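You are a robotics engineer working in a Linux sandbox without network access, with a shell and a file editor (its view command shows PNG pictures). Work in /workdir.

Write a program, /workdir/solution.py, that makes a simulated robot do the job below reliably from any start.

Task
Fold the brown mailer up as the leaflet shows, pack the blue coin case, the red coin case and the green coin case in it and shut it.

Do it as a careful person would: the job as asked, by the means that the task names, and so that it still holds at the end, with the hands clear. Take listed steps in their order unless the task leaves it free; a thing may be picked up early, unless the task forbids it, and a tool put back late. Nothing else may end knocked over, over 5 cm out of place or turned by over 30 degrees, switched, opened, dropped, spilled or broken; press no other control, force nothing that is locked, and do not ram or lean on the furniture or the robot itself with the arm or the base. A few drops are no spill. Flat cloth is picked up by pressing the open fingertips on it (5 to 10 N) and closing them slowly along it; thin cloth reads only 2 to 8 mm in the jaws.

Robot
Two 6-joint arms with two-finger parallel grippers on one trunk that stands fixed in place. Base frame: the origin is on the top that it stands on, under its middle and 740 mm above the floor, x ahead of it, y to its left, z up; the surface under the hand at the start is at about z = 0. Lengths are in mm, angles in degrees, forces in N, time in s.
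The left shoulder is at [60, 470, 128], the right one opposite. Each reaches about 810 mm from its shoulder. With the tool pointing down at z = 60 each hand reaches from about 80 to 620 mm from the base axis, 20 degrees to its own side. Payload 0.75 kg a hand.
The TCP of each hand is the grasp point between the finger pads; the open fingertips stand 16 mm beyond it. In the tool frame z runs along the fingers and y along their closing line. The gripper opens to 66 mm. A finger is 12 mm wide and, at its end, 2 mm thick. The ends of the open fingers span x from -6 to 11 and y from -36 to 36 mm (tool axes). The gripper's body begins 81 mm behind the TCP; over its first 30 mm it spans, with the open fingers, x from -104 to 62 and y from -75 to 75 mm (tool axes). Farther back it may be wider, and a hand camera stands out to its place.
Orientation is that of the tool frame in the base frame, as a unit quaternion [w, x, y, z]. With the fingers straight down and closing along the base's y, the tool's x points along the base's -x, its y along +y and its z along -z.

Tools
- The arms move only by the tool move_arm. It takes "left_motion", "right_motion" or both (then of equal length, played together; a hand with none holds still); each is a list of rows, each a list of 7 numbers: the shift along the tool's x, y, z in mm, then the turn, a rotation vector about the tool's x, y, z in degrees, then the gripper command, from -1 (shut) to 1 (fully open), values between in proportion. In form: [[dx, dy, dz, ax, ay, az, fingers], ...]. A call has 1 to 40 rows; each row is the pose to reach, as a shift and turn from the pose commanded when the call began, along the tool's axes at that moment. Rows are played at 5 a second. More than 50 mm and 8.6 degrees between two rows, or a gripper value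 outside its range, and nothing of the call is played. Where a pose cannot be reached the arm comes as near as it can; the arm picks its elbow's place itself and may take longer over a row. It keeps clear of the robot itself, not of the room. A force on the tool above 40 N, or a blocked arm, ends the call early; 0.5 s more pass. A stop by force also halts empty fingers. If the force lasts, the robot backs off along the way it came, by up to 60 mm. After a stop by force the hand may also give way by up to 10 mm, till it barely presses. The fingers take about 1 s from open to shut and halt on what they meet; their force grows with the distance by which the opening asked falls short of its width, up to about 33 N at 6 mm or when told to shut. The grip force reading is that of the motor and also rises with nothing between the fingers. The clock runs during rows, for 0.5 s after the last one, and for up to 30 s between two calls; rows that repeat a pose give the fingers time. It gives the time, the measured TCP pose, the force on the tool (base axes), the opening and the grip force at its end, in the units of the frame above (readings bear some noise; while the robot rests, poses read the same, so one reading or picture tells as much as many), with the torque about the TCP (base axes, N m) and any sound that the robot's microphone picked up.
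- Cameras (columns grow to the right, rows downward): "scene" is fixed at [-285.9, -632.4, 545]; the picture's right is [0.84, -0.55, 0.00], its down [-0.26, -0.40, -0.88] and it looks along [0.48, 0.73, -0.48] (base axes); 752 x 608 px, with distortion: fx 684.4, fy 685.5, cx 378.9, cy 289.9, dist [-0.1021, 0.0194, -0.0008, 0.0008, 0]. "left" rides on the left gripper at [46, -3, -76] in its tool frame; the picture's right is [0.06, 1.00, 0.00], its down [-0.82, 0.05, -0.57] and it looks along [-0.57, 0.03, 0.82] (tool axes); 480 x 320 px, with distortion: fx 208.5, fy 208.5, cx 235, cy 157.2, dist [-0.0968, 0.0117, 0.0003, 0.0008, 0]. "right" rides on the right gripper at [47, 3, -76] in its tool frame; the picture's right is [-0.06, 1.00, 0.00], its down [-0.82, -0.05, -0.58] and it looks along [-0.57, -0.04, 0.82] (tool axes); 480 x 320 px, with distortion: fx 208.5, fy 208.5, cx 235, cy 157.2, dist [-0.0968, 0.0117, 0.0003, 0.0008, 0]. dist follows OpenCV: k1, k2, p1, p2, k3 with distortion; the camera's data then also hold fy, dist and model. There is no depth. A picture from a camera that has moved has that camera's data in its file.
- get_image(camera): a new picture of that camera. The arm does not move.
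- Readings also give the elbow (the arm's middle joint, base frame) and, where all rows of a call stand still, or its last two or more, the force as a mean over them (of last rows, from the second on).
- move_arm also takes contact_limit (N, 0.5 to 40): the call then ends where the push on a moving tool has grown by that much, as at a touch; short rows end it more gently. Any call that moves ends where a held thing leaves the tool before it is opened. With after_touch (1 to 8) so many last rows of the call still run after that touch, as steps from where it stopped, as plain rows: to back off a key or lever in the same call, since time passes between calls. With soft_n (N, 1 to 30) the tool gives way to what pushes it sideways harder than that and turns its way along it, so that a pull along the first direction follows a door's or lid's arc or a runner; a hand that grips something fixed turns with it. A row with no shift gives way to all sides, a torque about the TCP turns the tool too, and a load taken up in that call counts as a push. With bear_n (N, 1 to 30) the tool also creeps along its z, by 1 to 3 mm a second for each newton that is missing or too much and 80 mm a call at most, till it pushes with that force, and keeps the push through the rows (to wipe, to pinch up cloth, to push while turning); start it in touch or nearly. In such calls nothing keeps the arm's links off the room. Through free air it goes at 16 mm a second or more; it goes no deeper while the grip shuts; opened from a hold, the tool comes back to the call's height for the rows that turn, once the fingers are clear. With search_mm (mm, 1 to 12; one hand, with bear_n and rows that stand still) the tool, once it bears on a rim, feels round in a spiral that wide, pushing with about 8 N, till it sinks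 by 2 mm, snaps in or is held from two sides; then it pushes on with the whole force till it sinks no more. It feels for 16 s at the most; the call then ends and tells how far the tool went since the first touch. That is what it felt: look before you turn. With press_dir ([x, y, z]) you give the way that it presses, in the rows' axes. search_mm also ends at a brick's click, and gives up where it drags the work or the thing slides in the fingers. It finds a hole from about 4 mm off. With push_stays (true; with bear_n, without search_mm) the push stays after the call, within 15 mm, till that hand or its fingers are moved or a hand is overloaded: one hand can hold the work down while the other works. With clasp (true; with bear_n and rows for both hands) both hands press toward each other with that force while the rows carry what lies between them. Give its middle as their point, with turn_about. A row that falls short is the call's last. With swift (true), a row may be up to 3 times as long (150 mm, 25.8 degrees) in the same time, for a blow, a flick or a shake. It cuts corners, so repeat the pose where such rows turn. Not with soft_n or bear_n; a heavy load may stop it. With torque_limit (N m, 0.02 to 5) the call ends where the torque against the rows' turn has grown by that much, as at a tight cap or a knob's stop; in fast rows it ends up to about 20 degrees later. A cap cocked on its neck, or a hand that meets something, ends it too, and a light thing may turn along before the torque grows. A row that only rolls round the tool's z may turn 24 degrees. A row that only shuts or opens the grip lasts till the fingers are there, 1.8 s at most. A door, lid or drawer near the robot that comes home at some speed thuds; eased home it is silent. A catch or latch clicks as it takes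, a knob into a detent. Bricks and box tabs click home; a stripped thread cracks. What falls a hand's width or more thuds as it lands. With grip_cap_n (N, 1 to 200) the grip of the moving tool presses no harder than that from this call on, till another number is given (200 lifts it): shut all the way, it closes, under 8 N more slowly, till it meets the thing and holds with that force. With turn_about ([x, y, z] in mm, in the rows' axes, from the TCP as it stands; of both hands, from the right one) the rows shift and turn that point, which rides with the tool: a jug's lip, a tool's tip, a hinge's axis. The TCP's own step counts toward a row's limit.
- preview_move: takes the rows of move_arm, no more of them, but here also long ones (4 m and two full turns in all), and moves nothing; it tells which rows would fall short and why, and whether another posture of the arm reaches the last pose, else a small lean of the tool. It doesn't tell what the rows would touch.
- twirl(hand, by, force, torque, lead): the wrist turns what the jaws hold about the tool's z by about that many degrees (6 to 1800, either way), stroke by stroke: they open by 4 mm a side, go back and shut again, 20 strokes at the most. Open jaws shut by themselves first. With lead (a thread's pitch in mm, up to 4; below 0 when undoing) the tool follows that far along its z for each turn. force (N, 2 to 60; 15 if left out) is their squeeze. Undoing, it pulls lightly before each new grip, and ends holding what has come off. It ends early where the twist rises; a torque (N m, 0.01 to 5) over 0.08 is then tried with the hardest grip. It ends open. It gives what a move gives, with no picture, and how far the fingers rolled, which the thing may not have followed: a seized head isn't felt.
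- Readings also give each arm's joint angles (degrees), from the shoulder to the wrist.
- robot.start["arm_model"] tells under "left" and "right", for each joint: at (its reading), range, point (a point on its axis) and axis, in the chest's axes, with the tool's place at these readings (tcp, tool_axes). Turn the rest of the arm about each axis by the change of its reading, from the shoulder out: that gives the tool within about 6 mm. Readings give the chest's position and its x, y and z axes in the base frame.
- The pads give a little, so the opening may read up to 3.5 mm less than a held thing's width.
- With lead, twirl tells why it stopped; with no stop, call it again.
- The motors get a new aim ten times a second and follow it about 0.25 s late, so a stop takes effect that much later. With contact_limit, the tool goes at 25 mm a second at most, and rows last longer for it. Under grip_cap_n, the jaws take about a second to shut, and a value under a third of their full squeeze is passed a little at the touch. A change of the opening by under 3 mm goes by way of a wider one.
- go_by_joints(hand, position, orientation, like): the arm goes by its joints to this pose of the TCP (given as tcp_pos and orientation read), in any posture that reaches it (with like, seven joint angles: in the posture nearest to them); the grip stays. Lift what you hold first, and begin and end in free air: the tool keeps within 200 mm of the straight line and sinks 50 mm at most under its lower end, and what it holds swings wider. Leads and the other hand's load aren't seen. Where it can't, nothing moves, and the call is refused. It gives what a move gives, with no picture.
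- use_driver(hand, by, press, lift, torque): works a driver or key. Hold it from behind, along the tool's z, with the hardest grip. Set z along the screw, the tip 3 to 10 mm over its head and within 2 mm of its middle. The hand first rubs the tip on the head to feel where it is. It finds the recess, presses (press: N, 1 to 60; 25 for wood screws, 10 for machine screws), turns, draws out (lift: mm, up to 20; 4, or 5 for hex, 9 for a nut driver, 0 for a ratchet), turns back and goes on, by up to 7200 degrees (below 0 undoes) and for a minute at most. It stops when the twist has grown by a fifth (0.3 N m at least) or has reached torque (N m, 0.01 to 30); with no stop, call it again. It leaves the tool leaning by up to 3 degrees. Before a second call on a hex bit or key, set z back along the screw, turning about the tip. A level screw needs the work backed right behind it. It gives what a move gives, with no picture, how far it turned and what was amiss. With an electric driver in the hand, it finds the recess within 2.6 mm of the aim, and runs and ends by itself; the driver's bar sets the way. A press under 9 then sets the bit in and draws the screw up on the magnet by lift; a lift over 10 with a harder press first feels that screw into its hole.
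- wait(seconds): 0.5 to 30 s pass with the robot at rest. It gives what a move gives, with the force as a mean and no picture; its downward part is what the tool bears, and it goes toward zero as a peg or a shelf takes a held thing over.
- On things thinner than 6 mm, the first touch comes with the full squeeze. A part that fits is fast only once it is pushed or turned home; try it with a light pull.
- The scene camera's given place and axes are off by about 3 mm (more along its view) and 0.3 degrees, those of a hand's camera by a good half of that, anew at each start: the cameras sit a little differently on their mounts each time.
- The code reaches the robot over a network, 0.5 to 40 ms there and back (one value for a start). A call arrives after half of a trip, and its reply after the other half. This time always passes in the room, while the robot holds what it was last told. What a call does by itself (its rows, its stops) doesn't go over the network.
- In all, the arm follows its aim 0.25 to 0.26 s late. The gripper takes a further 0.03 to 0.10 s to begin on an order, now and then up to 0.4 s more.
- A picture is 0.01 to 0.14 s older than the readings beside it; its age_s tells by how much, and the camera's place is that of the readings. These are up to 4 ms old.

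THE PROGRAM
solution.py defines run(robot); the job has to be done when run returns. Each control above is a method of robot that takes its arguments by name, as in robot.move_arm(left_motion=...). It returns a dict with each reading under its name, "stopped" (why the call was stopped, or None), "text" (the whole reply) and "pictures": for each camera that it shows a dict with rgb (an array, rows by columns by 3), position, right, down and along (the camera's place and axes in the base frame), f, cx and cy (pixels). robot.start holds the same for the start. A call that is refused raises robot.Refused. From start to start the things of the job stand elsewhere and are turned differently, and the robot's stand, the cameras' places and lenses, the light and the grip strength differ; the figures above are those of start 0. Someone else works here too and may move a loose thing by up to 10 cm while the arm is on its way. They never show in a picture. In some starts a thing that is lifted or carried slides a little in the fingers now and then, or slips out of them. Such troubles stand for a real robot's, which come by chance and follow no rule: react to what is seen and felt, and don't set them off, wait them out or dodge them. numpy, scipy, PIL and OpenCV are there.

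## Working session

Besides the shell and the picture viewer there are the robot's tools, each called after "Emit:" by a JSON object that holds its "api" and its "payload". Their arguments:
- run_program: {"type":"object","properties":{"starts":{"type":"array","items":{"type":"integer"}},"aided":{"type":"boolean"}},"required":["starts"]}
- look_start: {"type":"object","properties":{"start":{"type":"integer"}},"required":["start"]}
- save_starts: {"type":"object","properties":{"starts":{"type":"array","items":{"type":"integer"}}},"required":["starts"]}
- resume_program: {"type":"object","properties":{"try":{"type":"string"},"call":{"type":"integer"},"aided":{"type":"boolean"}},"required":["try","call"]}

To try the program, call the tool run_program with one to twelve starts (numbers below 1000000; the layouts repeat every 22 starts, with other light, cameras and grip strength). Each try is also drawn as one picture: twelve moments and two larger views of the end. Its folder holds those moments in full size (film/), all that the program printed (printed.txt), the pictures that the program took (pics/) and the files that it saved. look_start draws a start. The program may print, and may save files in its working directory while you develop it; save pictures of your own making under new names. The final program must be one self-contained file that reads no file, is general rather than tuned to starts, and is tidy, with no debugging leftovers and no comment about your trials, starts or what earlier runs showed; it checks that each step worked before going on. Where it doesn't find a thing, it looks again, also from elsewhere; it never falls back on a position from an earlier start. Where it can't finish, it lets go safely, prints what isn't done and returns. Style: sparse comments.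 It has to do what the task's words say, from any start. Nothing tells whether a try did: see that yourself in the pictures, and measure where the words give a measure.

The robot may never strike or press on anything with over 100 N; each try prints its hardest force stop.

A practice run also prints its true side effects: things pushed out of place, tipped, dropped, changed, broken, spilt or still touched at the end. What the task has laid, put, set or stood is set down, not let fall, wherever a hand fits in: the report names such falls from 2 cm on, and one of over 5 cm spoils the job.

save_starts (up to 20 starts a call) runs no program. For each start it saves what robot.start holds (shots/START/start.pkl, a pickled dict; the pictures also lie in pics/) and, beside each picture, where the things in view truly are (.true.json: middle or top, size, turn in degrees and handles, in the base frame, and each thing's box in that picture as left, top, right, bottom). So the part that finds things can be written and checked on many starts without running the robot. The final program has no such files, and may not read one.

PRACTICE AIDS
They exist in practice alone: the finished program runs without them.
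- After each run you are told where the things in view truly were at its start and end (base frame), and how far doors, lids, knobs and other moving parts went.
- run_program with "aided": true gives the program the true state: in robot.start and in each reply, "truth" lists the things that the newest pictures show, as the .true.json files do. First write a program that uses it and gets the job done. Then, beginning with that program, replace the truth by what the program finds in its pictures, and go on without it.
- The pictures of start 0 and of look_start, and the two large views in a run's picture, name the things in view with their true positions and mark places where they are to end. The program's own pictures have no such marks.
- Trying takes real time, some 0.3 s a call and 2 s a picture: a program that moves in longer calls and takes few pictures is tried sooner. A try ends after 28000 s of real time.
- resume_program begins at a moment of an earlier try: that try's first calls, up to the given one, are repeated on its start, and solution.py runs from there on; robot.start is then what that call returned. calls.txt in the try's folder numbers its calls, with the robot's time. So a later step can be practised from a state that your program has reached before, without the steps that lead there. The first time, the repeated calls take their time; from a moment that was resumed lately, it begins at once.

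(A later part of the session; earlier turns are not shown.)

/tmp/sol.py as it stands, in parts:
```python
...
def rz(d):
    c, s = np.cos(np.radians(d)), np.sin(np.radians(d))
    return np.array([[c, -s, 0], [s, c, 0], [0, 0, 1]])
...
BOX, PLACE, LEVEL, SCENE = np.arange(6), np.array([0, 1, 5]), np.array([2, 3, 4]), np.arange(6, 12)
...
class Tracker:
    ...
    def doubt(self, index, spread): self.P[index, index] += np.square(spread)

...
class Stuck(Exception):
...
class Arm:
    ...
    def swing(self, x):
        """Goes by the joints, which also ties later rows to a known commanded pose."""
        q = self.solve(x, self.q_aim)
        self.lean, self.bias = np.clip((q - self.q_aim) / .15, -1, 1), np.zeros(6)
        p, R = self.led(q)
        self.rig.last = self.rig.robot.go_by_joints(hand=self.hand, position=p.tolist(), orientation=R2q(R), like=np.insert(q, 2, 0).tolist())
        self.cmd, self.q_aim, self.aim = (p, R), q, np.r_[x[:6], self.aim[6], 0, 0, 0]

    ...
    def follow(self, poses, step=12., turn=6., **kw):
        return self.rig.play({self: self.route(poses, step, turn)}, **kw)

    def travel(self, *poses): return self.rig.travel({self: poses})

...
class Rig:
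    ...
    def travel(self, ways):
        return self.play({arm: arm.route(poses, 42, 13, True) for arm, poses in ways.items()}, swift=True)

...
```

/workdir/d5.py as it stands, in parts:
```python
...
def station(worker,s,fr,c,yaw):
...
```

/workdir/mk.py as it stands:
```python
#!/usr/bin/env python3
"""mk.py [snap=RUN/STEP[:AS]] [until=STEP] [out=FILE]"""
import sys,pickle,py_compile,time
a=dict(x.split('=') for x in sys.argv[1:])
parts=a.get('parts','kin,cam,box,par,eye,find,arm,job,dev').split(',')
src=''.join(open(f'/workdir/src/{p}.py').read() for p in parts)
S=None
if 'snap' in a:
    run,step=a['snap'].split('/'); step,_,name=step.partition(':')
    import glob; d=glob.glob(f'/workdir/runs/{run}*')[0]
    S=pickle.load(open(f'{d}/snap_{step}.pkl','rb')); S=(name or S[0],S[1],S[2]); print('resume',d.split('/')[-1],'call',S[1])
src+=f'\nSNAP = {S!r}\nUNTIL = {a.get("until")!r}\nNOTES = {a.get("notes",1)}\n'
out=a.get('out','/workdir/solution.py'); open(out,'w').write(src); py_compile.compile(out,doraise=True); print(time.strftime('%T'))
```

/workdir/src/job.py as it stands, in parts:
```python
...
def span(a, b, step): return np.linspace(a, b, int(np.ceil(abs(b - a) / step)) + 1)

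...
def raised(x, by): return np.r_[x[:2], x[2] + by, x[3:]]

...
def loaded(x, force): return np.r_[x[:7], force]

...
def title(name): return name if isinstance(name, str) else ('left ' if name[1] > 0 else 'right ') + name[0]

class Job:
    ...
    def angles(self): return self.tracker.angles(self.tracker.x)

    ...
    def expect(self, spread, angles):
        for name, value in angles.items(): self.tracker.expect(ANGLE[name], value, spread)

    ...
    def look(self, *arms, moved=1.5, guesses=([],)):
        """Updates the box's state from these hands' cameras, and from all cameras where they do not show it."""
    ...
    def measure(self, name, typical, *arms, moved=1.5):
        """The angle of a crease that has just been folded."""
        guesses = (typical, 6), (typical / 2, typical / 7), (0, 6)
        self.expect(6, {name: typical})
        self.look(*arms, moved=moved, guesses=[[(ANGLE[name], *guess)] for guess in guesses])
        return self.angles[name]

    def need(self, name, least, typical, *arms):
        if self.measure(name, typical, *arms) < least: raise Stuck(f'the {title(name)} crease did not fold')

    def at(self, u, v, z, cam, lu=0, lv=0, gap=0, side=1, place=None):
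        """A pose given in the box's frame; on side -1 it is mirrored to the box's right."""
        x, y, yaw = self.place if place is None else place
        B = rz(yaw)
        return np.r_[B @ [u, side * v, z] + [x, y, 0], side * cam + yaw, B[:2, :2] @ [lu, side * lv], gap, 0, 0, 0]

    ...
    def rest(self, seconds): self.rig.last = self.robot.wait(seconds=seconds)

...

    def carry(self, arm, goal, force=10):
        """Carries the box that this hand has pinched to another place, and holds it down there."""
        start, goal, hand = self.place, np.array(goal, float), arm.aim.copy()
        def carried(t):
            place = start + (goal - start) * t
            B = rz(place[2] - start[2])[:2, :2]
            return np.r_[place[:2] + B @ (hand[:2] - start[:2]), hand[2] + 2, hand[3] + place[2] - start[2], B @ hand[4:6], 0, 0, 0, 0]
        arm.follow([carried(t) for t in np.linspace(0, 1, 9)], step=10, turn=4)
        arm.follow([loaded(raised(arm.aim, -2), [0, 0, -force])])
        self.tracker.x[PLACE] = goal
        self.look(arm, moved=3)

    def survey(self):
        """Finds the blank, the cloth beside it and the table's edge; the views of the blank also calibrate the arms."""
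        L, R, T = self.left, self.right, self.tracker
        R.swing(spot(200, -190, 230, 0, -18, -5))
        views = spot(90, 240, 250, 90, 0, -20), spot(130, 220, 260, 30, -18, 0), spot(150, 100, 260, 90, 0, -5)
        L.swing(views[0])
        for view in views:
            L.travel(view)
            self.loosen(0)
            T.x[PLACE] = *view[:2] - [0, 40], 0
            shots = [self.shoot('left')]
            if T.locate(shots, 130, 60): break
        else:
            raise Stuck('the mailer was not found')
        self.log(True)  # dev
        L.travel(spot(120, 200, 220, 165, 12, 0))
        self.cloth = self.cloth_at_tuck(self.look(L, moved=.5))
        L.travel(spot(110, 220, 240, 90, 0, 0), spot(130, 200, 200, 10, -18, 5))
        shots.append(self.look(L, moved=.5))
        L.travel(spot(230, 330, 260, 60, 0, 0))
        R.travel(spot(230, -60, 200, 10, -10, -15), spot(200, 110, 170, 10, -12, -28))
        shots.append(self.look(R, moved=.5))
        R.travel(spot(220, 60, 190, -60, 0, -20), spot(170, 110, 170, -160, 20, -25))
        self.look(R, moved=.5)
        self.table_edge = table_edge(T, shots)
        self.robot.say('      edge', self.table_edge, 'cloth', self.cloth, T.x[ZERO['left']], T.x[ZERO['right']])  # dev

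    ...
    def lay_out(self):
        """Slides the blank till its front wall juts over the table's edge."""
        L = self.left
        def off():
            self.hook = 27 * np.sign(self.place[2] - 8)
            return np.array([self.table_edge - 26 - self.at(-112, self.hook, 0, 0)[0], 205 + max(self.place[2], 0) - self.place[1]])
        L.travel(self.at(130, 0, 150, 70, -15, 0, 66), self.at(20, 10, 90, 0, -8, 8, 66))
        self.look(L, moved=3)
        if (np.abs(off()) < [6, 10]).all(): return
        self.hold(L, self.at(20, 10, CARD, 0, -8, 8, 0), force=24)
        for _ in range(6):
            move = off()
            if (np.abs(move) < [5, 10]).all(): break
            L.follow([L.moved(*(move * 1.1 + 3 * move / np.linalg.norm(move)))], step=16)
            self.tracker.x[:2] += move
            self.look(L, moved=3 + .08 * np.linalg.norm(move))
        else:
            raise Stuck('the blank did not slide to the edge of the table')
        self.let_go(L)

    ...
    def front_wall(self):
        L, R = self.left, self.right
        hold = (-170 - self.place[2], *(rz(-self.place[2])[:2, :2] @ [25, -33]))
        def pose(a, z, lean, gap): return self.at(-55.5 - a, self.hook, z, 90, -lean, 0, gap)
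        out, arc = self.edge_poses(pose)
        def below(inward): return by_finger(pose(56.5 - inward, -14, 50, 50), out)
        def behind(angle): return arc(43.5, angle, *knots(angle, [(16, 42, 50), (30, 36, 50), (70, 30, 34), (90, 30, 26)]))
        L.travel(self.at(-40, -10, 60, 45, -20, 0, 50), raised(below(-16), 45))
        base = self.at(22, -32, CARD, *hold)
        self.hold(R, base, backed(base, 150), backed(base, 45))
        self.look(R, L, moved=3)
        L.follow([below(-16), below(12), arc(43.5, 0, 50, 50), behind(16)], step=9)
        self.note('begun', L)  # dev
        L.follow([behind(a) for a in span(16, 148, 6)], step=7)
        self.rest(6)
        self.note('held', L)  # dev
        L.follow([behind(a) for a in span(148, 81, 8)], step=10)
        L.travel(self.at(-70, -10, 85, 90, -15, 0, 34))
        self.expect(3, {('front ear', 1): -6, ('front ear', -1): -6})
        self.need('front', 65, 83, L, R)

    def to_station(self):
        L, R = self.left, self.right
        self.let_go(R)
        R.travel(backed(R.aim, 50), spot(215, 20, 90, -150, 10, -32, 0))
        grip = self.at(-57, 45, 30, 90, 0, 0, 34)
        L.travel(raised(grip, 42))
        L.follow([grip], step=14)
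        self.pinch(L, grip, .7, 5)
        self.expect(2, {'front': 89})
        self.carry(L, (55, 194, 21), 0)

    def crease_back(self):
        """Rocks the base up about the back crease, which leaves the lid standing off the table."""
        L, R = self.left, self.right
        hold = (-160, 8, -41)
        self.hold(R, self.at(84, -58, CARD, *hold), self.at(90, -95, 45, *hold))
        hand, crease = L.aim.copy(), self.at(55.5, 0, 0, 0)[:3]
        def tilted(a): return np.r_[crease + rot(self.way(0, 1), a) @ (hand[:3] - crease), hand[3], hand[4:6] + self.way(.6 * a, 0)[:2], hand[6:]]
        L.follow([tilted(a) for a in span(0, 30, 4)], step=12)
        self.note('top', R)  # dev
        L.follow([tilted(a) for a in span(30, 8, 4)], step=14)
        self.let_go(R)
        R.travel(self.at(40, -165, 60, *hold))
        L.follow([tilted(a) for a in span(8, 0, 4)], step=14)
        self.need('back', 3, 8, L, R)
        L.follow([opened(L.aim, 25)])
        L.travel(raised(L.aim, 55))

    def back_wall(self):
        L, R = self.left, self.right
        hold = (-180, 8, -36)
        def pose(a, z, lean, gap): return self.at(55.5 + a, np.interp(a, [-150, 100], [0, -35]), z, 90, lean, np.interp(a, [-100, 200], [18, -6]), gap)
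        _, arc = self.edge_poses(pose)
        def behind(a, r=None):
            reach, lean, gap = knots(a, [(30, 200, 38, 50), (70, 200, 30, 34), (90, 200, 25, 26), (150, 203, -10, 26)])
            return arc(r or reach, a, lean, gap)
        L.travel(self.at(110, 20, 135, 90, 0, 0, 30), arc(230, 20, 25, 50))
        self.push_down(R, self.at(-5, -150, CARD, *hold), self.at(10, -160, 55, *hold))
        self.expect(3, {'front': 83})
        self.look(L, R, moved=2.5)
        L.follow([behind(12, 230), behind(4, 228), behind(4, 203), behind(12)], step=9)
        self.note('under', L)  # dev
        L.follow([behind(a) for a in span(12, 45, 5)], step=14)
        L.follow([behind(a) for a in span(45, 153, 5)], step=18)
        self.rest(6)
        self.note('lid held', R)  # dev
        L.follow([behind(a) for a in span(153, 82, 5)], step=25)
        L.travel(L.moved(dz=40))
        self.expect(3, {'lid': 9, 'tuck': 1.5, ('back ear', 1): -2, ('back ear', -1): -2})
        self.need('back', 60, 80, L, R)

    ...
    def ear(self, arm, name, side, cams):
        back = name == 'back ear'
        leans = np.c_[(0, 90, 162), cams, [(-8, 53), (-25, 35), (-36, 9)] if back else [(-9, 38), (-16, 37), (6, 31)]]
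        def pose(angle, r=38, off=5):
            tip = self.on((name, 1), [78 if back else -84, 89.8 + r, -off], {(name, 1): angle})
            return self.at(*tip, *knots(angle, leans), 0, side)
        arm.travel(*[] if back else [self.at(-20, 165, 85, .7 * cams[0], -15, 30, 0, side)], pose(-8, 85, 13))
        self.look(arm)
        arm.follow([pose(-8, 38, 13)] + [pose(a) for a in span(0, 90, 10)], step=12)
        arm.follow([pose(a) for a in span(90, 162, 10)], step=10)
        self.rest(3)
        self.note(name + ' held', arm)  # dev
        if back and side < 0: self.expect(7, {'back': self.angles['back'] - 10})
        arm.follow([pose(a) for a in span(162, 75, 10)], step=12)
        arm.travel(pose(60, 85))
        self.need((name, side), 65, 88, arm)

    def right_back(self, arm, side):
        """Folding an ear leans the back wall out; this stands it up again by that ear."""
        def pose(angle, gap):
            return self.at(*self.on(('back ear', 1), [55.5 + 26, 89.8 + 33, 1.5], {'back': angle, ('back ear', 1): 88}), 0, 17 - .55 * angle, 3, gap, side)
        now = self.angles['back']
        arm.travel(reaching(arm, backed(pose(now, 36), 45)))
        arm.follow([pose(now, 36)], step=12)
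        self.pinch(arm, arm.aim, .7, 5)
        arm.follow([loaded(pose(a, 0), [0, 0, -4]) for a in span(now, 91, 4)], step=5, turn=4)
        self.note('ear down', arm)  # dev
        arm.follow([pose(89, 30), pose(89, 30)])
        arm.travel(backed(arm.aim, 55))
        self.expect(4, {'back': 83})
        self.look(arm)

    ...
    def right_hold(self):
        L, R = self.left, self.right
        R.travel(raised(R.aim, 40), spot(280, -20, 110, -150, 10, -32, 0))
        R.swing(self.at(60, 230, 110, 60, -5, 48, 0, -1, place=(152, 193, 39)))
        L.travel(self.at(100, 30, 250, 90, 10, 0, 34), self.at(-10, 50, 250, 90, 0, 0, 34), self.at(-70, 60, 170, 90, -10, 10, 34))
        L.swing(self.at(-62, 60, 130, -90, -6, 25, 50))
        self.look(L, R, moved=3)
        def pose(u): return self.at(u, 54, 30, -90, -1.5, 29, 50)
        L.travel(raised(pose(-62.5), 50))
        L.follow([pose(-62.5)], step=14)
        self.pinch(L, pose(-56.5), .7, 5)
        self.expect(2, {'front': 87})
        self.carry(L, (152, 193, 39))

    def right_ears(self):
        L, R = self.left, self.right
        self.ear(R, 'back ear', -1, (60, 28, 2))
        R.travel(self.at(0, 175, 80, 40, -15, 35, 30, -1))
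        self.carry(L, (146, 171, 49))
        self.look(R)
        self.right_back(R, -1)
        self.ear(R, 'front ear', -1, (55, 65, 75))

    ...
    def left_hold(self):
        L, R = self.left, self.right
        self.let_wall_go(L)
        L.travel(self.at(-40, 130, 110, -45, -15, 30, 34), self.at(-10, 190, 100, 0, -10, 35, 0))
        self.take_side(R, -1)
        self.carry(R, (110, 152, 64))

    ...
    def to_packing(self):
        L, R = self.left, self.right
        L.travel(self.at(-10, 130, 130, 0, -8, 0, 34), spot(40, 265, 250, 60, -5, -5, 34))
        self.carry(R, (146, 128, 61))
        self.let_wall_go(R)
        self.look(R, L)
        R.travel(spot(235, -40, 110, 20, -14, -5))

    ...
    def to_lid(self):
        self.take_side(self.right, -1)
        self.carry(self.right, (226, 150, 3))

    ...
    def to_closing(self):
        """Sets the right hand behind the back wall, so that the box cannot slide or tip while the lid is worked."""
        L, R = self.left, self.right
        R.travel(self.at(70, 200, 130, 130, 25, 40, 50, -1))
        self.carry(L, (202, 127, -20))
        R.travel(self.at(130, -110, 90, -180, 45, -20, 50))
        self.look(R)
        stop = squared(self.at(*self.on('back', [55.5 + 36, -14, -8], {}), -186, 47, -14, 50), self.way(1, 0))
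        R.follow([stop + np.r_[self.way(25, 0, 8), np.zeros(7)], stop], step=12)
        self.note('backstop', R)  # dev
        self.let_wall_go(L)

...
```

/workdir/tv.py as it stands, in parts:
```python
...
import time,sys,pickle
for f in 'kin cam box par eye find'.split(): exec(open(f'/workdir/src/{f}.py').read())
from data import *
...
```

View /workdir/v/a.png

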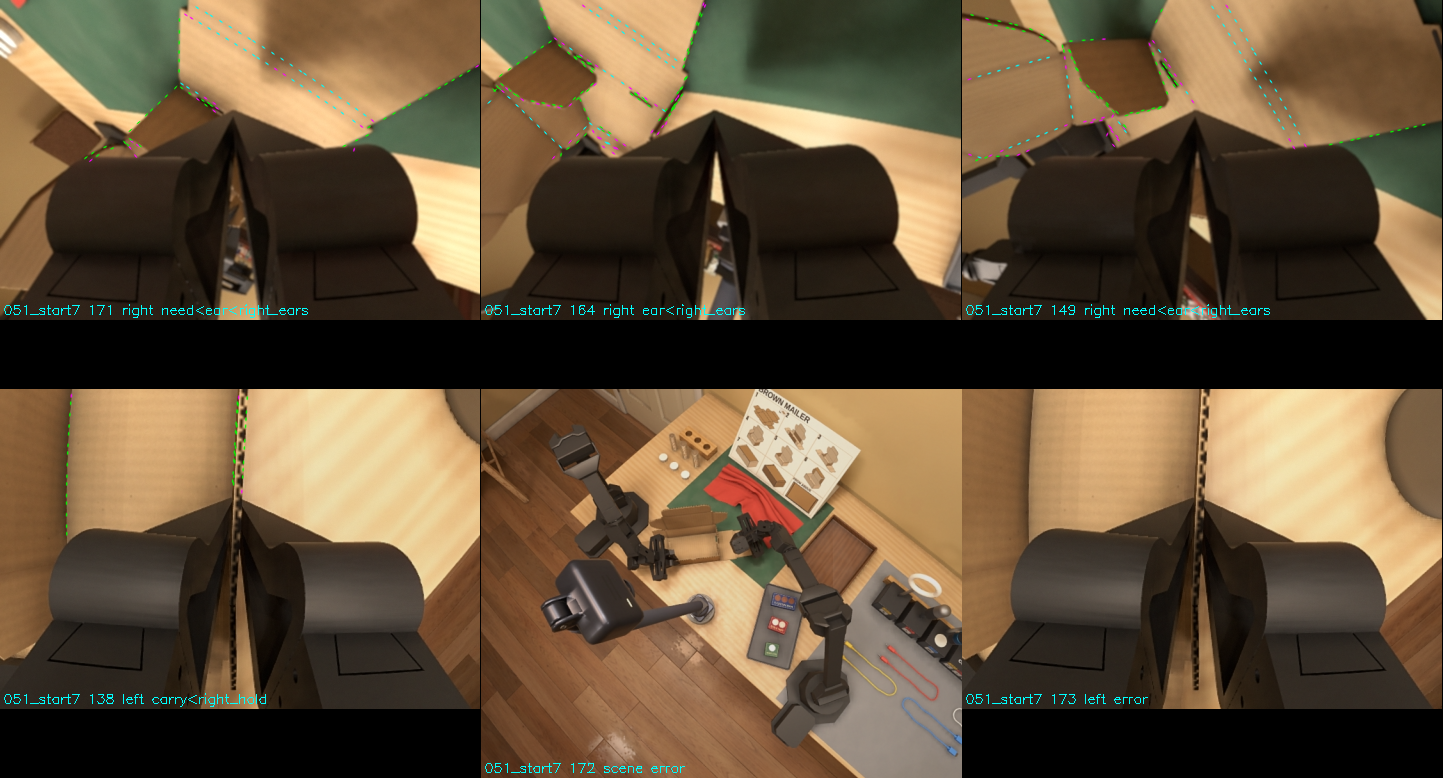

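```bash
cd /workdir && cat > ed.py <<'EOF'
"""Tiny patch helper: from ed import *; sub(file, old, new)"""
def sub(f,a,b,n=1):
    p=f'/workdir/src/{f}.py'; s=open(p).read(); assert s.count(a)>=1 and (n==0 or s.count(a)==n),(s.count(a),a); open(p,'w').write(s.replace(a,b))
def cut(f,a,b,new):
    p=f'/workdir/src/{f}.py'; s=open(p).read(); i=s.index(a); j=s.index(b,i+1); open(p,'w').write(s[:i]+new+s[j:])
EOF
python3 - <<'EOF'
from ed import *
cut('job','    def carry(self','    def survey(','''    def station(self, inward, y, yaw): return np.array([self.table_edge + inward, y, yaw])

    def carry(self, arm, goal, force=10, bow=0):
        """Carries the box that this hand has pinched to another place, and holds it down there."""
        start, goal, hand = self.place, self.station(*goal), arm.aim.copy()
        def carried(t):
            place = start + (goal - start) * t + [0, bow * np.sin(np.pi * t), 0]
            B = rz(place[2] - start[2])[:2, :2]
            return np.r_[place[:2] + B @ (hand[:2] - start[:2]), hand[2] + 2, hand[3] + place[2] - start[2], B @ hand[4:6], 0, 0, 0, 0]
        arm.follow([carried(t) for t in np.linspace(0, 1, 9)], step=10, turn=4)
        arm.follow([loaded(raised(arm.aim, -2), [0, 0, -force])])
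        self.tracker.x[PLACE] = goal
        self.tracker.doubt(PLACE, [2.5, 2.5, 1])

''')
sub('job',"self.carry(L, (55, 194, 21), 0)","self.carry(L, (122, 197, 21), 0, 22)\n        self.look(L)")
sub('job',"place=(152, 193, 39)","place=self.station(217, 193, 39)")
sub('job',"self.carry(L, (152, 193, 39))","self.carry(L, (217, 193, 39))")
sub('job',"(146, 171, 49)","(211, 171, 49)"); sub('job',"(110, 152, 64)","(178, 154, 64)"); sub('job',"(146, 128, 61)","(213, 128, 61)")
sub('job',"(226, 150, 3)","(291, 150, 3)"); sub('job',"(202, 127, -20)","(267, 127, -20)")
sub('job',"        self.need('back', 3, 8, L, R)\n","")
sub('job',"""        self.expect(3, {'front': 83})
        self.look(L, R, moved=2.5)
""","""        self.expect(3, {'front': 83, 'back': 7})
        self.look(L, R, moved=3)
        if self.angles['back'] + .7 * self.angles['lid'] < 4: raise Stuck('the lid did not rise off the table')
""")
sub('job',"{('front ear', 1): -6, ('front ear', -1): -6}","{('front ear', 1): -3, ('front ear', -1): -3}")
sub('job',"""    def at(self""","""    def fold_till(self, action, name, least, typical, *arms):
        for _ in range(3):
            action()
            if self.measure(name, typical, *arms) >= least: return
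        raise Stuck(f'the {title(name)} crease did not fold')

    def at(self""")
cut('job',"        arm.travel(*[] if back else [self.at(-20, 165","    def right_back","""        def push():
            start = min(self.angles[name, side], -8)
            arm.travel(*[] if back else [self.at(-20, 165, 85, .7 * cams[0], -15, 30, 0, side)], pose(start, 85, 13))
            self.look(arm)
            arm.follow([pose(start, 38, 13)] + [pose(a) for a in span(start + 8, 162, 10)], step=11)
            self.rest(3)
            self.note(name + ' held', arm)  # dev
            if back and side < 0: self.expect(7, {'back': self.angles['back'] - 10})
            arm.follow([pose(a) for a in span(162, 75, 10)], step=12)
            arm.travel(pose(60, 85), *[] if back else [self.at(-10, 200, 75, .8 * cams[0], -4, 45, 60, side)])
        self.fold_till(push, (name, side), 65, 88, arm)

""")
sub('job',"R.swing(self.at(60, 230, 110, 60, -5, 48, 0, -1,","R.swing(self.at(60, 230, 110, 60, -5, 48, 0, -1,")
sub('job',"        self.look(L, R, moved=3)\n        def pose(u)","        self.look(L, moved=3)\n        def pose(u)")
EOF
python3 fake.py start=1 lim=9 until=to_packing | grep -v "inner\|tuck"; ./mk.py notes=1
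```

```text
  t=41 front_wall  n=12 L:table=3@5
  t=122 let_go<press_back  n=2 R:wingR/rail=7@0
  t=133 right_hold swift n=4 L:basel=2@3
  t=134 right_hold  n=4 L:basel=2@0
  t=135 pinch<right_hold  n=4 L:basel=-4@3
  t=141 push<fold_till<ear<right_ears  n=21 R:wingR/rail=5@11
  t=166 push<fold_till<ear<right_ears  n=16 R:wingR/rail=6@14
  t=172 push<fold_till<ear<right_ears  n=6 R:wingR/rail=6@0
  t=213 push<fold_till<ear<left_ears  n=16 hands/rail=9@15
  t=225 push<fold_till<ear<left_ears  n=16 L:front earL/g-1=7@14
  t=231 push<fold_till<ear<left_ears  n=5 L:front earL/g-1=7@0
  t=248 side_wall<left_wall  n=6 L:pole=-4@1

03:51:27
```

Emit:
{"api": "run_program", "payload": {"starts": [7,1,2,5,8,10], "aided": true}}

```text
start 7: the program ran to its end; ended at 246 s after 192 calls; force stops 0; side effects: coin cloth was pushed out of place; sale mailer front is still touched; sale mailer right inner is still touched; picture: runs/052_start7/film.png
truly, at the start (base frame, mm): brown mailer middle [127.0, 150.0, 2.0], turned -85.0 degrees; blue coin case middle [214.0, -195.0, 12.0], turned 118.0 degrees; brown mailer inside top [131.0, 151.0, 3.0], turned -85.0 degrees; red coin case middle [137.0, -232.0, 12.0], turned 110.0 degrees; green coin case middle [60.0, -268.0, 12.0], turned 121.0 degrees; brown mailer right lid wing middle [305.0, 63.0, 2.0], turned to -0.0 degrees (shut 90.0, open 0.0); brown mailer right back ear middle [221.0, 44.0, 2.0], turned to -0.0 degrees (shut 90.0, open 0.0); brown tray middle [460.0, -230.0, 15.0], turned -90.0 degrees; brown mailer right wall top middle [142.0, -4.0, 2.0], turned to -0.0 degrees (shut 90.0, open 0.0); brown mailer right outer wall middle [139.0, 28.0, 2.0], turned to 0.0 degrees (shut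 90.0, open 0.0); brown mailer right inner wall middle [145.0, -35.0, 2.0], turned to -0.0 degrees (shut 90.0, open 0.0); brown mailer lid middle [294.0, 166.0, 2.0], turned to 0.4 degrees (shut 90.0, open 0.0); brown mailer back wall middle [212.0, 158.0, 2.0], turned to 0.2 degrees (shut 90.0, open 0.0); red cloth middle [432.0, 130.0, 10.0], its own corners [[385.0, 322.0, 1.0], [374.0, -63.0, 1.0], [503.0, -63.0, 1.0], [478.0, 325.0, 2.0]], 41% lying open; brown mailer tuck flap middle [373.0, 173.0, 3.0], turned to 0.1 degrees (shut 90.0, open 0.0); grey goods tray middle [137.0, -232.0, 6.0], turned 115.0 degrees
truly, at the end (base frame, mm): brown mailer middle [145.0, 177.0, 2.0], turned -40.0 degrees; blue coin case middle [214.0, -195.0, 12.0], turned 118.0 degrees; brown mailer inside top [147.0, 180.0, 3.0], turned -40.0 degrees; green coin case middle [60.0, -268.0, 12.0], turned 121.0 degrees; brown mailer right wall top middle [220.0, 113.0, 61.0], turned to 68.6 degrees (shut 90.0, open 0.0); brown mailer right inner wall middle [196.0, 133.0, 60.0], turned to 35.3 degrees (shut 90.0, open 0.0); brown mailer right outer wall middle [219.0, 114.0, 30.0], turned to 81.3 degrees (shut 90.0, open 0.0); brown mailer left front ear middle [20.0, 207.0, 29.0], turned to -3.2 degrees (shut 90.0, open 0.0); brown mailer front wall middle [108.0, 134.0, 30.0], turned to 87.6 degrees (shut 90.0, open 0.0); brown mailer right lid wing middle [268.0, 163.0, 113.0], turned to -0.0 degrees (shut 90.0, open 0.0); brown mailer left outer wall middle [51.0, 257.0, 2.0], turned to 0.8 degrees (shut 90.0, open 0.0); brown mailer left wall top middle [27.0, 278.0, 3.0], turned to 1.2 degrees (shut 90.0, open 0.0); brown mailer lid middle [189.0, 230.0, 112.0], turned to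 8.9 degrees (shut 90.0, open 0.0); brown mailer back wall middle [184.0, 224.0, 30.0], turned to 78.7 degrees (shut 90.0, open 0.0); red cloth middle [258.0, 218.0, 21.0], its own corners [[157.0, 250.0, 28.0], [210.0, 183.0, 76.0], [378.0, 237.0, 2.0], [117.0, 349.0, 9.0]], 31% lying open; brown mailer left back ear middle [101.0, 301.0, 28.0], turned to -11.9 degrees (shut 90.0, open 0.0)
truly, parts that move: brown mailer right lid wing turns from 90 (shut) to 0 (open) degrees: -0 at the start, -0 to 0.4 on the way, -0 at the end; brown mailer right back ear turns from 90 (shut) to 0 (open) degrees: -0 at the start, -28 to 154.3 on the way, 93.4 at the end; brown mailer right wall top turns from 90 (shut) to 0 (open) degrees: -0 at the start, -0.2 to 81.2 on the way, 68.6 at the end; brown mailer right outer wall turns from 90 (shut) to 0 (open) degrees: 0 at the start, -1.1 to 90.2 on the way, 81.3 at the end; brown mailer right inner wall turns from 90 (shut) to 0 (open) degrees: -0 at the start, -0.1 to 114.7 on the way, 35.3 at the end; brown mailer lid turns from 90 (shut) to 0 (open) degrees: 0.4 at the start, 0.1 to 22 on the way, 8.9 at the end; brown mailer back wall turns from 90 (shut) to 0 (open) degrees: 0.2 at the start, -0.1 to 148.2 on the way, 78.7 at the end; brown mailer tuck flap turns from 90 (shut) to 0 (open) degrees: 0.1 at the start, -0.6 to 3.4 on the way, 1.3 at the end
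ERROR the tabs did not click in

start 1: the program ran to its end; ended at 502 s after 352 calls; force stops 0; side effects: none; picture: runs/052_start1/film.png
truly, at the start (base frame, mm): brown mailer middle [56.0, 194.0, 2.0], turned -108.0 degrees; blue coin case middle [169.0, -271.0, 12.0], turned 46.0 degrees; red coin case middle [111.0, -208.0, 12.0], turned 38.0 degrees; green coin case middle [54.0, -146.0, 12.0], turned 49.0 degrees; brown mailer tuck flap middle [290.0, 117.0, 2.0], turned to -0.0 degrees (shut 90.0, open 0.0); brown tray middle [460.0, -180.0, 15.0], turned -90.0 degrees; red cloth middle [432.0, 180.0, 10.0], its own corners [[387.0, 373.0, 1.0], [374.0, -13.0, 1.0], [503.0, -13.0, 1.0], [478.0, 375.0, 2.0]], 41% lying open; brown mailer lid middle [215.0, 142.0, 2.0], turned to -0.0 degrees (shut 90.0, open 0.0); brown mailer left lid wing middle [248.0, 240.0, 2.0], turned to 0.0 degrees (shut 90.0, open 0.0); brown mailer right lid wing middle [184.0, 43.0, 2.0], turned to 0.0 degrees (shut 90.0, open 0.0); ring light middle [465.0, -430.0, 126.0], turned -90.0 degrees; brown mailer back wall middle [136.0, 168.0, 2.0], turned to -0.0 degrees (shut 90.0, open 0.0); leaflet middle [631.0, 162.0, 133.0], turned -88.0 degrees; brown mailer left back ear middle [170.0, 277.0, 2.0], turned to 0.0 degrees (shut 90.0, open 0.0); yellow plug middle [248.0, -406.0, 6.0], turned 0.0 degrees; brown mailer right back ear middle [99.0, 59.0, 2.0], turned to 0.0 degrees (shut 90.0, open 0.0)
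truly, at the end (base frame, mm): brown mailer middle [203.0, 118.0, 2.0], turned -110.0 degrees; brown mailer tuck flap middle [149.0, 139.0, 117.0], turned to 48.8 degrees (shut 90.0, open 0.0); brown mailer back wall middle [254.0, 99.0, 31.0], turned to 91.3 degrees (shut 90.0, open 0.0); brown mailer lid middle [213.0, 115.0, 91.0], turned to 52.8 degrees (shut 90.0, open 0.0); brown mailer right lid wing middle [173.0, 45.0, 75.0], turned to 98.3 degrees (shut 90.0, open 0.0); brown mailer left lid wing middle [228.0, 193.0, 75.0], turned to 99.6 degrees (shut 90.0, open 0.0); brown mailer right wall top middle [171.0, 34.0, 60.0], turned to 78.4 degrees (shut 90.0, open 0.0); brown mailer front wall middle [151.0, 138.0, 30.0], turned to 91.2 degrees (shut 90.0, open 0.0); brown mailer right inner wall middle [173.0, 38.0, 32.0], turned to 100.8 degrees (shut 90.0, open 0.0); brown mailer right outer wall middle [170.0, 31.0, 31.0], turned to 89.6 degrees (shut 90.0, open 0.0); brown mailer left wall top middle [234.0, 203.0, 60.0], turned to 80.2 degrees (shut 90.0, open 0.0); brown mailer left inner wall middle [233.0, 199.0, 32.0], turned to 99.0 degrees (shut 90.0, open 0.0); brown mailer left outer wall middle [235.0, 206.0, 31.0], turned to 89.6 degrees (shut 90.0, open 0.0); red cloth middle [432.0, 180.0, 10.0], its own corners [[387.0, 373.0, 1.0], [374.0, -13.0, 1.0], [503.0, -13.0, 1.0], [478.0, 375.0, 2.0]], 41% lying open; brown tray middle [460.0, -180.0, 15.0], turned -90.0 degrees; leaflet middle [631.0, 162.0, 133.0], turned -88.0 degrees
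truly, parts that move: brown mailer tuck flap turns from 90 (shut) to 0 (open) degrees: -0 at the start, -0 to 96.2 on the way, 48.8 at the end; brown mailer lid turns from 90 (shut) to 0 (open) degrees: -0 at the start, -0 to 86.5 on the way, 52.8 at the end; brown mailer left lid wing turns from 90 (shut) to 0 (open) degrees: 0 at the start, 0 to 172 on the way, 99.6 at the end; brown mailer right lid wing turns from 90 (shut) to 0 (open) degrees: 0 at the start, 0 to 170.1 on the way, 98.3 at the end; brown mailer back wall turns from 90 (shut) to 0 (open) degrees: -0 at the start, -0 to 147.7 on the way, 91.3 at the end; brown mailer left back ear turns from 90 (shut) to 0 (open) degrees: 0 at the start, -11.2 to 153.5 on the way, 89.8 at the end; brown mailer right back ear turns from 90 (shut) to 0 (open) degrees: 0 at the start, -27.7 to 149.8 on the way, 89.5 at the end; brown mailer left outer wall turns from 90 (shut) to 0 (open) degrees: -0 at the start, -0 to 90.5 on the way, 89.6 at the end
ERROR the lid crease did not fold

start 2: the program ran to its end; ended at 410 s after 292 calls; force stops 0; side effects: sale mailer right side is still touched; sale mailer right inner is still touched; picture: runs/052_start2/film.png
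truly, at the start (base frame, mm): brown mailer middle [107.0, 254.0, 2.0], turned -64.0 degrees; blue coin case middle [60.0, -152.0, 12.0], turned -82.0 degrees; brown mailer inside top [111.0, 256.0, 3.0], turned -64.0 degrees; red coin case middle [145.0, -145.0, 12.0], turned -90.0 degrees; green coin case middle [230.0, -137.0, 12.0], turned -79.0 degrees; brown mailer right inner wall middle [189.0, 86.0, 2.0], turned to 0.0 degrees (shut 90.0, open 0.0); brown mailer right wall top middle [175.0, 114.0, 2.0], turned to 0.0 degrees (shut 90.0, open 0.0); brown mailer tuck flap middle [329.0, 361.0, 2.0], turned to -0.0 degrees (shut 90.0, open 0.0); brown mailer lid middle [258.0, 327.0, 2.0], turned to -0.0 degrees (shut 90.0, open 0.0); grey goods tray middle [145.0, -145.0, 6.0], turned -85.0 degrees; brown mailer right outer wall middle [161.0, 144.0, 2.0], turned to -0.0 degrees (shut 90.0, open 0.0); brown mailer right back ear middle [232.0, 187.0, 2.0], turned to 0.0 degrees (shut 90.0, open 0.0); brown tray middle [460.0, -130.0, 15.0], turned -90.0 degrees; brown mailer right lid wing middle [304.0, 234.0, 2.0], turned to 0.0 degrees (shut 90.0, open 0.0); full nickel tube middle [415.0, 512.0, 42.0], turned 90.0 degrees; red cloth middle [432.0, 230.0, 10.0], its own corners [[387.0, 423.0, 1.0], [374.0, 37.0, 1.0], [503.0, 37.0, 1.0], [478.0, 425.0, 2.0]], 41% lying open
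truly, at the end (base frame, mm): brown mailer middle [223.0, 152.0, 2.0], turned -87.0 degrees; blue coin case middle [223.0, 183.0, 11.0], turned 176.0 degrees; brown mailer inside top [227.0, 152.0, 3.0], turned -87.0 degrees; red coin case middle [224.0, 127.0, 11.0], turned 3.0 degrees; green coin case middle [224.0, 154.0, 27.0], turned -87.0 degrees; brown mailer right front ear middle [195.0, 61.0, 30.0], turned to 89.5 degrees (shut 90.0, open 0.0); brown mailer right inner wall middle [227.0, 65.0, 32.0], turned to 101.2 degrees (shut 90.0, open 0.0); brown mailer right outer wall middle [227.0, 59.0, 31.0], turned to 89.9 degrees (shut 90.0, open 0.0); brown mailer right wall top middle [227.0, 62.0, 60.0], turned to 79.2 degrees (shut 90.0, open 0.0); brown mailer left lid wing middle [251.0, 232.0, 113.0], turned to 99.5 degrees (shut 90.0, open 0.0); brown mailer front wall middle [166.0, 149.0, 30.0], turned to 87.1 degrees (shut 90.0, open 0.0); brown mailer right lid wing middle [281.0, 52.0, 114.0], turned to -0.0 degrees (shut 90.0, open 0.0); brown mailer left wall top middle [218.0, 242.0, 60.0], turned to 81.8 degrees (shut 90.0, open 0.0); brown mailer back wall middle [279.0, 155.0, 31.0], turned to 88.2 degrees (shut 90.0, open 0.0); brown mailer lid middle [276.0, 155.0, 113.0], turned to 5.9 degrees (shut 90.0, open 0.0); brown mailer left outer wall middle [218.0, 246.0, 31.0], turned to 89.5 degrees (shut 90.0, open 0.0)
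truly, parts that move: brown mailer right inner wall turns from 90 (shut) to 0 (open) degrees: 0 at the start, 0 to 114.7 on the way, 101.2 at the end; brown mailer right wall top turns from 90 (shut) to 0 (open) degrees: 0 at the start, 0 to 91.5 on the way, 79.2 at the end; brown mailer tuck flap turns from 90 (shut) to 0 (open) degrees: -0 at the start, -0 to 2.9 on the way, 1.1 at the end; brown mailer lid turns from 90 (shut) to 0 (open) degrees: -0 at the start, -0.1 to 21.6 on the way, 5.9 at the end; brown mailer right outer wall turns from 90 (shut) to 0 (open) degrees: -0 at the start, -0.1 to 90.5 on the way, 89.9 at the end; brown mailer right back ear turns from 90 (shut) to 0 (open) degrees: 0 at the start, -27.8 to 154.1 on the way, 89.5 at the end; brown mailer right lid wing turns from 90 (shut) to 0 (open) degrees: 0 at the start, 0 to 0.2 on the way, -0 at the end; brown mailer left lid wing turns from 90 (shut) to 0 (open) degrees: 0 at the start, 0 to 171.3 on the way, 99.5 at the end
ERROR the left wing crease did not fold

start 5: the program ran to its end; ended at 67 s after 51 calls; force stops 0; side effects: sale mailer is still touched; picture: runs/052_start5/film.png
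truly, at the start (base frame, mm): brown mailer middle [126.0, 250.0, 2.0], turned -86.0 degrees; blue coin case middle [68.0, -147.0, 12.0], turned -85.0 degrees; red coin case middle [153.0, -144.0, 12.0], turned -93.0 degrees; green coin case middle [238.0, -141.0, 12.0], turned -82.0 degrees; brown mailer tuck flap middle [372.0, 268.0, 3.0], turned to 0.1 degrees (shut 90.0, open 0.0); full nickel tube middle [415.0, 463.0, 42.0], turned 90.0 degrees; brown mailer right lid wing middle [301.0, 159.0, 2.0], turned to -0.0 degrees (shut 90.0, open 0.0); brown mailer left lid wing middle [286.0, 365.0, 2.0], turned to -0.0 degrees (shut 90.0, open 0.0); brown mailer lid middle [293.0, 262.0, 2.0], turned to 0.3 degrees (shut 90.0, open 0.0); brown tray middle [460.0, -180.0, 15.0], turned -90.0 degrees; red cloth middle [432.0, 180.0, 10.0], its own corners [[387.0, 373.0, 1.0], [374.0, -12.0, 1.0], [503.0, -13.0, 1.0], [478.0, 375.0, 2.0]], 41% lying open; white push cap middle [350.0, 463.0, 7.0], turned 90.0 degrees; brown mailer right back ear middle [217.0, 142.0, 2.0], turned to -0.0 degrees (shut 90.0, open 0.0); full nickel tube middle [415.0, 525.0, 42.0], turned 90.0 degrees; brown mailer right inner wall middle [139.0, 64.0, 2.0], turned to -0.0 degrees (shut 90.0, open 0.0); grey goods tray middle [153.0, -144.0, 6.0], turned -88.0 degrees
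truly, at the end (base frame, mm): brown mailer middle [60.0, 263.0, 2.0], turned -93.0 degrees; blue coin case middle [68.0, -147.0, 12.0], turned -85.0 degrees; brown mailer inside top [64.0, 263.0, 3.0], turned -93.0 degrees; red coin case middle [153.0, -144.0, 12.0], turned -93.0 degrees; green coin case middle [238.0, -141.0, 12.0], turned -82.0 degrees; brown mailer back wall middle [144.0, 259.0, 2.0], turned to 0.4 degrees (shut 90.0, open 0.0); brown mailer front wall middle [-25.0, 268.0, 2.0], turned to 0.3 degrees (shut 90.0, open 0.0); brown mailer left outer wall middle [66.0, 386.0, 2.0], turned to 0.2 degrees (shut 90.0, open 0.0); brown mailer left back ear middle [149.0, 373.0, 2.0], turned to 0.5 degrees (shut 90.0, open 0.0); brown mailer right outer wall middle [53.0, 141.0, 2.0], turned to 0.1 degrees (shut 90.0, open 0.0); brown mailer left front ear middle [-17.0, 382.0, 2.0], turned to 0.5 degrees (shut 90.0, open 0.0); brown mailer right back ear middle [136.0, 145.0, 2.0], turned to 0.5 degrees (shut 90.0, open 0.0); brown mailer lid middle [227.0, 254.0, 3.0], turned to 0.3 degrees (shut 90.0, open 0.0); brown mailer right front ear middle [-30.0, 154.0, 2.0], turned to 0.4 degrees (shut 90.0, open 0.0); brown mailer right wall top middle [51.0, 109.0, 2.0], turned to -0.0 degrees (shut 90.0, open 0.0); brown mailer left lid wing middle [233.0, 357.0, 3.0], turned to -0.0 degrees (shut 90.0, open 0.0)
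truly, parts that move: brown mailer tuck flap turns from 90 (shut) to 0 (open) degrees: 0.1 at the start, -0.9 to 0.1 on the way, -0.8 at the end; brown mailer right lid wing turns from 90 (shut) to 0 (open) degrees: -0 at the start, -0 to -0 on the way, 0 at the end; brown mailer left lid wing turns from 90 (shut) to 0 (open) degrees: -0 at the start, -0 to -0 on the way, -0 at the end; brown mailer lid turns from 90 (shut) to 0 (open) degrees: 0.3 at the start, 0.2 to 0.6 on the way, 0.3 at the end; brown mailer right back ear turns from 90 (shut) to 0 (open) degrees: -0 at the start, -0 to 0.5 on the way, 0.5 at the end; brown mailer right inner wall turns from 90 (shut) to 0 (open) degrees: -0 at the start, -0 to -0 on the way, 0 at the end; brown mailer back wall turns from 90 (shut) to 0 (open) degrees: 0.2 at the start, 0 to 0.5 on the way, 0.4 at the end; brown mailer left back ear turns from 90 (shut) to 0 (open) degrees: -0 at the start, -0 to 0.7 on the way, 0.5 at the end
ERROR out of reach

start 8: the program ran to its end; ended at 401 s after 292 calls; force stops 0; side effects: sale mailer right side is still touched; sale mailer right inner is still touched; picture: runs/052_start8/film.png
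truly, at the start (base frame, mm): brown mailer middle [64.0, 169.0, 2.0], turned -109.0 degrees; blue coin case middle [147.0, -106.0, 12.0], turned -176.0 degrees; brown mailer inside top [67.0, 168.0, 3.0], turned -109.0 degrees; red coin case middle [148.0, -191.0, 12.0], turned 176.0 degrees; green coin case middle [149.0, -276.0, 12.0], turned -173.0 degrees; brown mailer tuck flap middle [298.0, 91.0, 2.0], turned to -0.0 degrees (shut 90.0, open 0.0); red cloth middle [432.0, 180.0, 10.0], its own corners [[387.0, 373.0, 1.0], [374.0, -12.0, 1.0], [503.0, -13.0, 1.0], [478.0, 375.0, 2.0]], 41% lying open; brown mailer lid middle [222.0, 116.0, 2.0], turned to -0.0 degrees (shut 90.0, open 0.0); brown mailer left lid wing middle [256.0, 214.0, 2.0], turned to 0.0 degrees (shut 90.0, open 0.0); brown mailer right lid wing middle [190.0, 18.0, 2.0], turned to 0.0 degrees (shut 90.0, open 0.0); brown mailer back wall middle [144.0, 142.0, 2.0], turned to -0.0 degrees (shut 90.0, open 0.0); grey goods tray middle [148.0, -191.0, 6.0], turned -179.0 degrees; brown mailer left back ear middle [179.0, 251.0, 2.0], turned to 0.0 degrees (shut 90.0, open 0.0); brown tray middle [460.0, -180.0, 15.0], turned -90.0 degrees; leaflet middle [620.0, 178.0, 133.0], turned -92.0 degrees; yellow plug middle [248.0, -406.0, 6.0], turned 0.0 degrees
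truly, at the end (base frame, mm): brown mailer middle [225.0, 149.0, 2.0], turned -87.0 degrees; blue coin case middle [222.0, 182.0, 11.0], turned 1.0 degrees; brown mailer inside top [229.0, 149.0, 3.0], turned -87.0 degrees; red coin case middle [226.0, 122.0, 11.0], turned -177.0 degrees; green coin case middle [223.0, 151.0, 27.0], turned -87.0 degrees; brown mailer right front ear middle [198.0, 57.0, 30.0], turned to 89.6 degrees (shut 90.0, open 0.0); brown mailer right inner wall middle [230.0, 62.0, 32.0], turned to 102.5 degrees (shut 90.0, open 0.0); brown mailer right outer wall middle [231.0, 56.0, 31.0], turned to 90.0 degrees (shut 90.0, open 0.0); brown mailer right wall top middle [231.0, 59.0, 60.0], turned to 77.8 degrees (shut 90.0, open 0.0); brown mailer left lid wing middle [253.0, 229.0, 113.0], turned to 99.7 degrees (shut 90.0, open 0.0); brown mailer front wall middle [169.0, 145.0, 30.0], turned to 87.7 degrees (shut 90.0, open 0.0); brown mailer right lid wing middle [284.0, 49.0, 114.0], turned to 0.0 degrees (shut 90.0, open 0.0); brown mailer back wall middle [282.0, 152.0, 31.0], turned to 88.7 degrees (shut 90.0, open 0.0); brown mailer left wall top middle [220.0, 239.0, 60.0], turned to 82.5 degrees (shut 90.0, open 0.0); brown mailer lid middle [278.0, 152.0, 113.0], turned to 5.7 degrees (shut 90.0, open 0.0); brown mailer left outer wall middle [220.0, 242.0, 31.0], turned to 89.5 degrees (shut 90.0, open 0.0)
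truly, parts that move: brown mailer tuck flap turns from 90 (shut) to 0 (open) degrees: -0 at the start, -0 to 3 on the way, 1.2 at the end; brown mailer lid turns from 90 (shut) to 0 (open) degrees: -0 at the start, -0 to 21 on the way, 5.7 at the end; brown mailer left lid wing turns from 90 (shut) to 0 (open) degrees: 0 at the start, 0 to 171.8 on the way, 99.7 at the end; brown mailer right lid wing turns from 90 (shut) to 0 (open) degrees: 0 at the start, 0 to 0.2 on the way, 0 at the end; brown mailer back wall turns from 90 (shut) to 0 (open) degrees: -0 at the start, -0 to 148.3 on the way, 88.7 at the end; brown mailer left back ear turns from 90 (shut) to 0 (open) degrees: 0 at the start, -11.6 to 157.3 on the way, 89.5 at the end; brown mailer left outer wall turns from 90 (shut) to 0 (open) degrees: -0 at the start, -0 to 90.5 on the way, 89.5 at the end; brown mailer left wall top turns from 90 (shut) to 0 (open) degrees: 0 at the start, -0.2 to 92.7 on the way, 82.5 at the end
ERROR the left wing crease did not fold

start 10: the program ran to its end; ended at 407 s after 292 calls; force stops 0; side effects: sale mailer right side is still touched; sale mailer right inner is still touched; picture: runs/052_start10/film.png
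truly, at the start (base frame, mm): brown mailer middle [60.0, 206.0, 2.0], turned -62.0 degrees; blue coin case middle [221.0, -246.0, 12.0], turned 7.0 degrees; brown mailer inside top [64.0, 208.0, 3.0], turned -62.0 degrees; red coin case middle [215.0, -161.0, 12.0], turned -1.0 degrees; green coin case middle [209.0, -76.0, 12.0], turned 10.0 degrees; full nickel tube middle [415.0, 412.0, 42.0], turned 90.0 degrees; red cloth middle [432.0, 130.0, 10.0], its own corners [[387.0, 323.0, 1.0], [374.0, -63.0, 1.0], [503.0, -63.0, 1.0], [478.0, 325.0, 2.0]], 41% lying open; grey goods tray middle [215.0, -161.0, 6.0], turned 4.0 degrees; brown mailer tuck flap middle [278.0, 321.0, 2.0], turned to -0.0 degrees (shut 90.0, open 0.0); leaflet middle [612.0, 141.0, 133.0], turned -88.0 degrees; brown mailer right lid wing middle [257.0, 193.0, 2.0], turned to 0.0 degrees (shut 90.0, open 0.0); white push cap middle [350.0, 412.0, 7.0], turned 90.0 degrees; brown tray middle [460.0, -230.0, 15.0], turned -90.0 degrees; full nickel tube middle [415.0, 475.0, 42.0], turned 90.0 degrees; brown mailer lid middle [208.0, 284.0, 2.0], turned to -0.0 degrees (shut 90.0, open 0.0); white push cap middle [350.0, 475.0, 7.0], turned 90.0 degrees
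truly, at the end (base frame, mm): brown mailer middle [226.0, 148.0, 2.0], turned -87.0 degrees; blue coin case middle [224.0, 181.0, 11.0], turned -178.0 degrees; brown mailer inside top [230.0, 148.0, 3.0], turned -87.0 degrees; red coin case middle [228.0, 121.0, 11.0], turned 3.0 degrees; green coin case middle [225.0, 148.0, 27.0], turned 94.0 degrees; brown mailer right front ear middle [198.0, 56.0, 30.0], turned to 89.6 degrees (shut 90.0, open 0.0); brown mailer right inner wall middle [231.0, 61.0, 32.0], turned to 100.8 degrees (shut 90.0, open 0.0); brown mailer right outer wall middle [231.0, 54.0, 31.0], turned to 90.0 degrees (shut 90.0, open 0.0); brown mailer right wall top middle [231.0, 58.0, 60.0], turned to 79.6 degrees (shut 90.0, open 0.0); brown mailer left lid wing middle [256.0, 228.0, 113.0], turned to 98.9 degrees (shut 90.0, open 0.0); brown mailer front wall middle [169.0, 145.0, 30.0], turned to 87.0 degrees (shut 90.0, open 0.0); brown mailer right lid wing middle [286.0, 47.0, 114.0], turned to 0.0 degrees (shut 90.0, open 0.0); brown mailer left wall top middle [221.0, 238.0, 60.0], turned to 81.0 degrees (shut 90.0, open 0.0); brown mailer back wall middle [283.0, 151.0, 31.0], turned to 87.6 degrees (shut 90.0, open 0.0); brown mailer lid middle [281.0, 150.0, 113.0], turned to 5.8 degrees (shut 90.0, open 0.0); brown mailer left outer wall middle [221.0, 241.0, 31.0], turned to 89.6 degrees (shut 90.0, open 0.0)
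truly, parts that move: brown mailer tuck flap turns from 90 (shut) to 0 (open) degrees: -0 at the start, -0 to 3.1 on the way, 1.2 at the end; brown mailer right lid wing turns from 90 (shut) to 0 (open) degrees: 0 at the start, 0 to 0.2 on the way, 0 at the end; brown mailer lid turns from 90 (shut) to 0 (open) degrees: -0 at the start, -0.1 to 22.7 on the way, 5.8 at the end; brown mailer back wall turns from 90 (shut) to 0 (open) degrees: -0 at the start, -0 to 147 on the way, 87.6 at the end; brown mailer left back ear turns from 90 (shut) to 0 (open) degrees: 0 at the start, -10.2 to 159.5 on the way, 89.5 at the end; brown mailer left outer wall turns from 90 (shut) to 0 (open) degrees: -0 at the start, -0 to 90.5 on the way, 89.6 at the end; brown mailer right back ear turns from 90 (shut) to 0 (open) degrees: 0 at the start, -25.6 to 156.6 on the way, 89.6 at the end; brown mailer front wall turns from 90 (shut) to 0 (open) degrees: 0 at the start, 0 to 138.1 on the way, 87 at the end
ERROR the left wing crease did not fold
```

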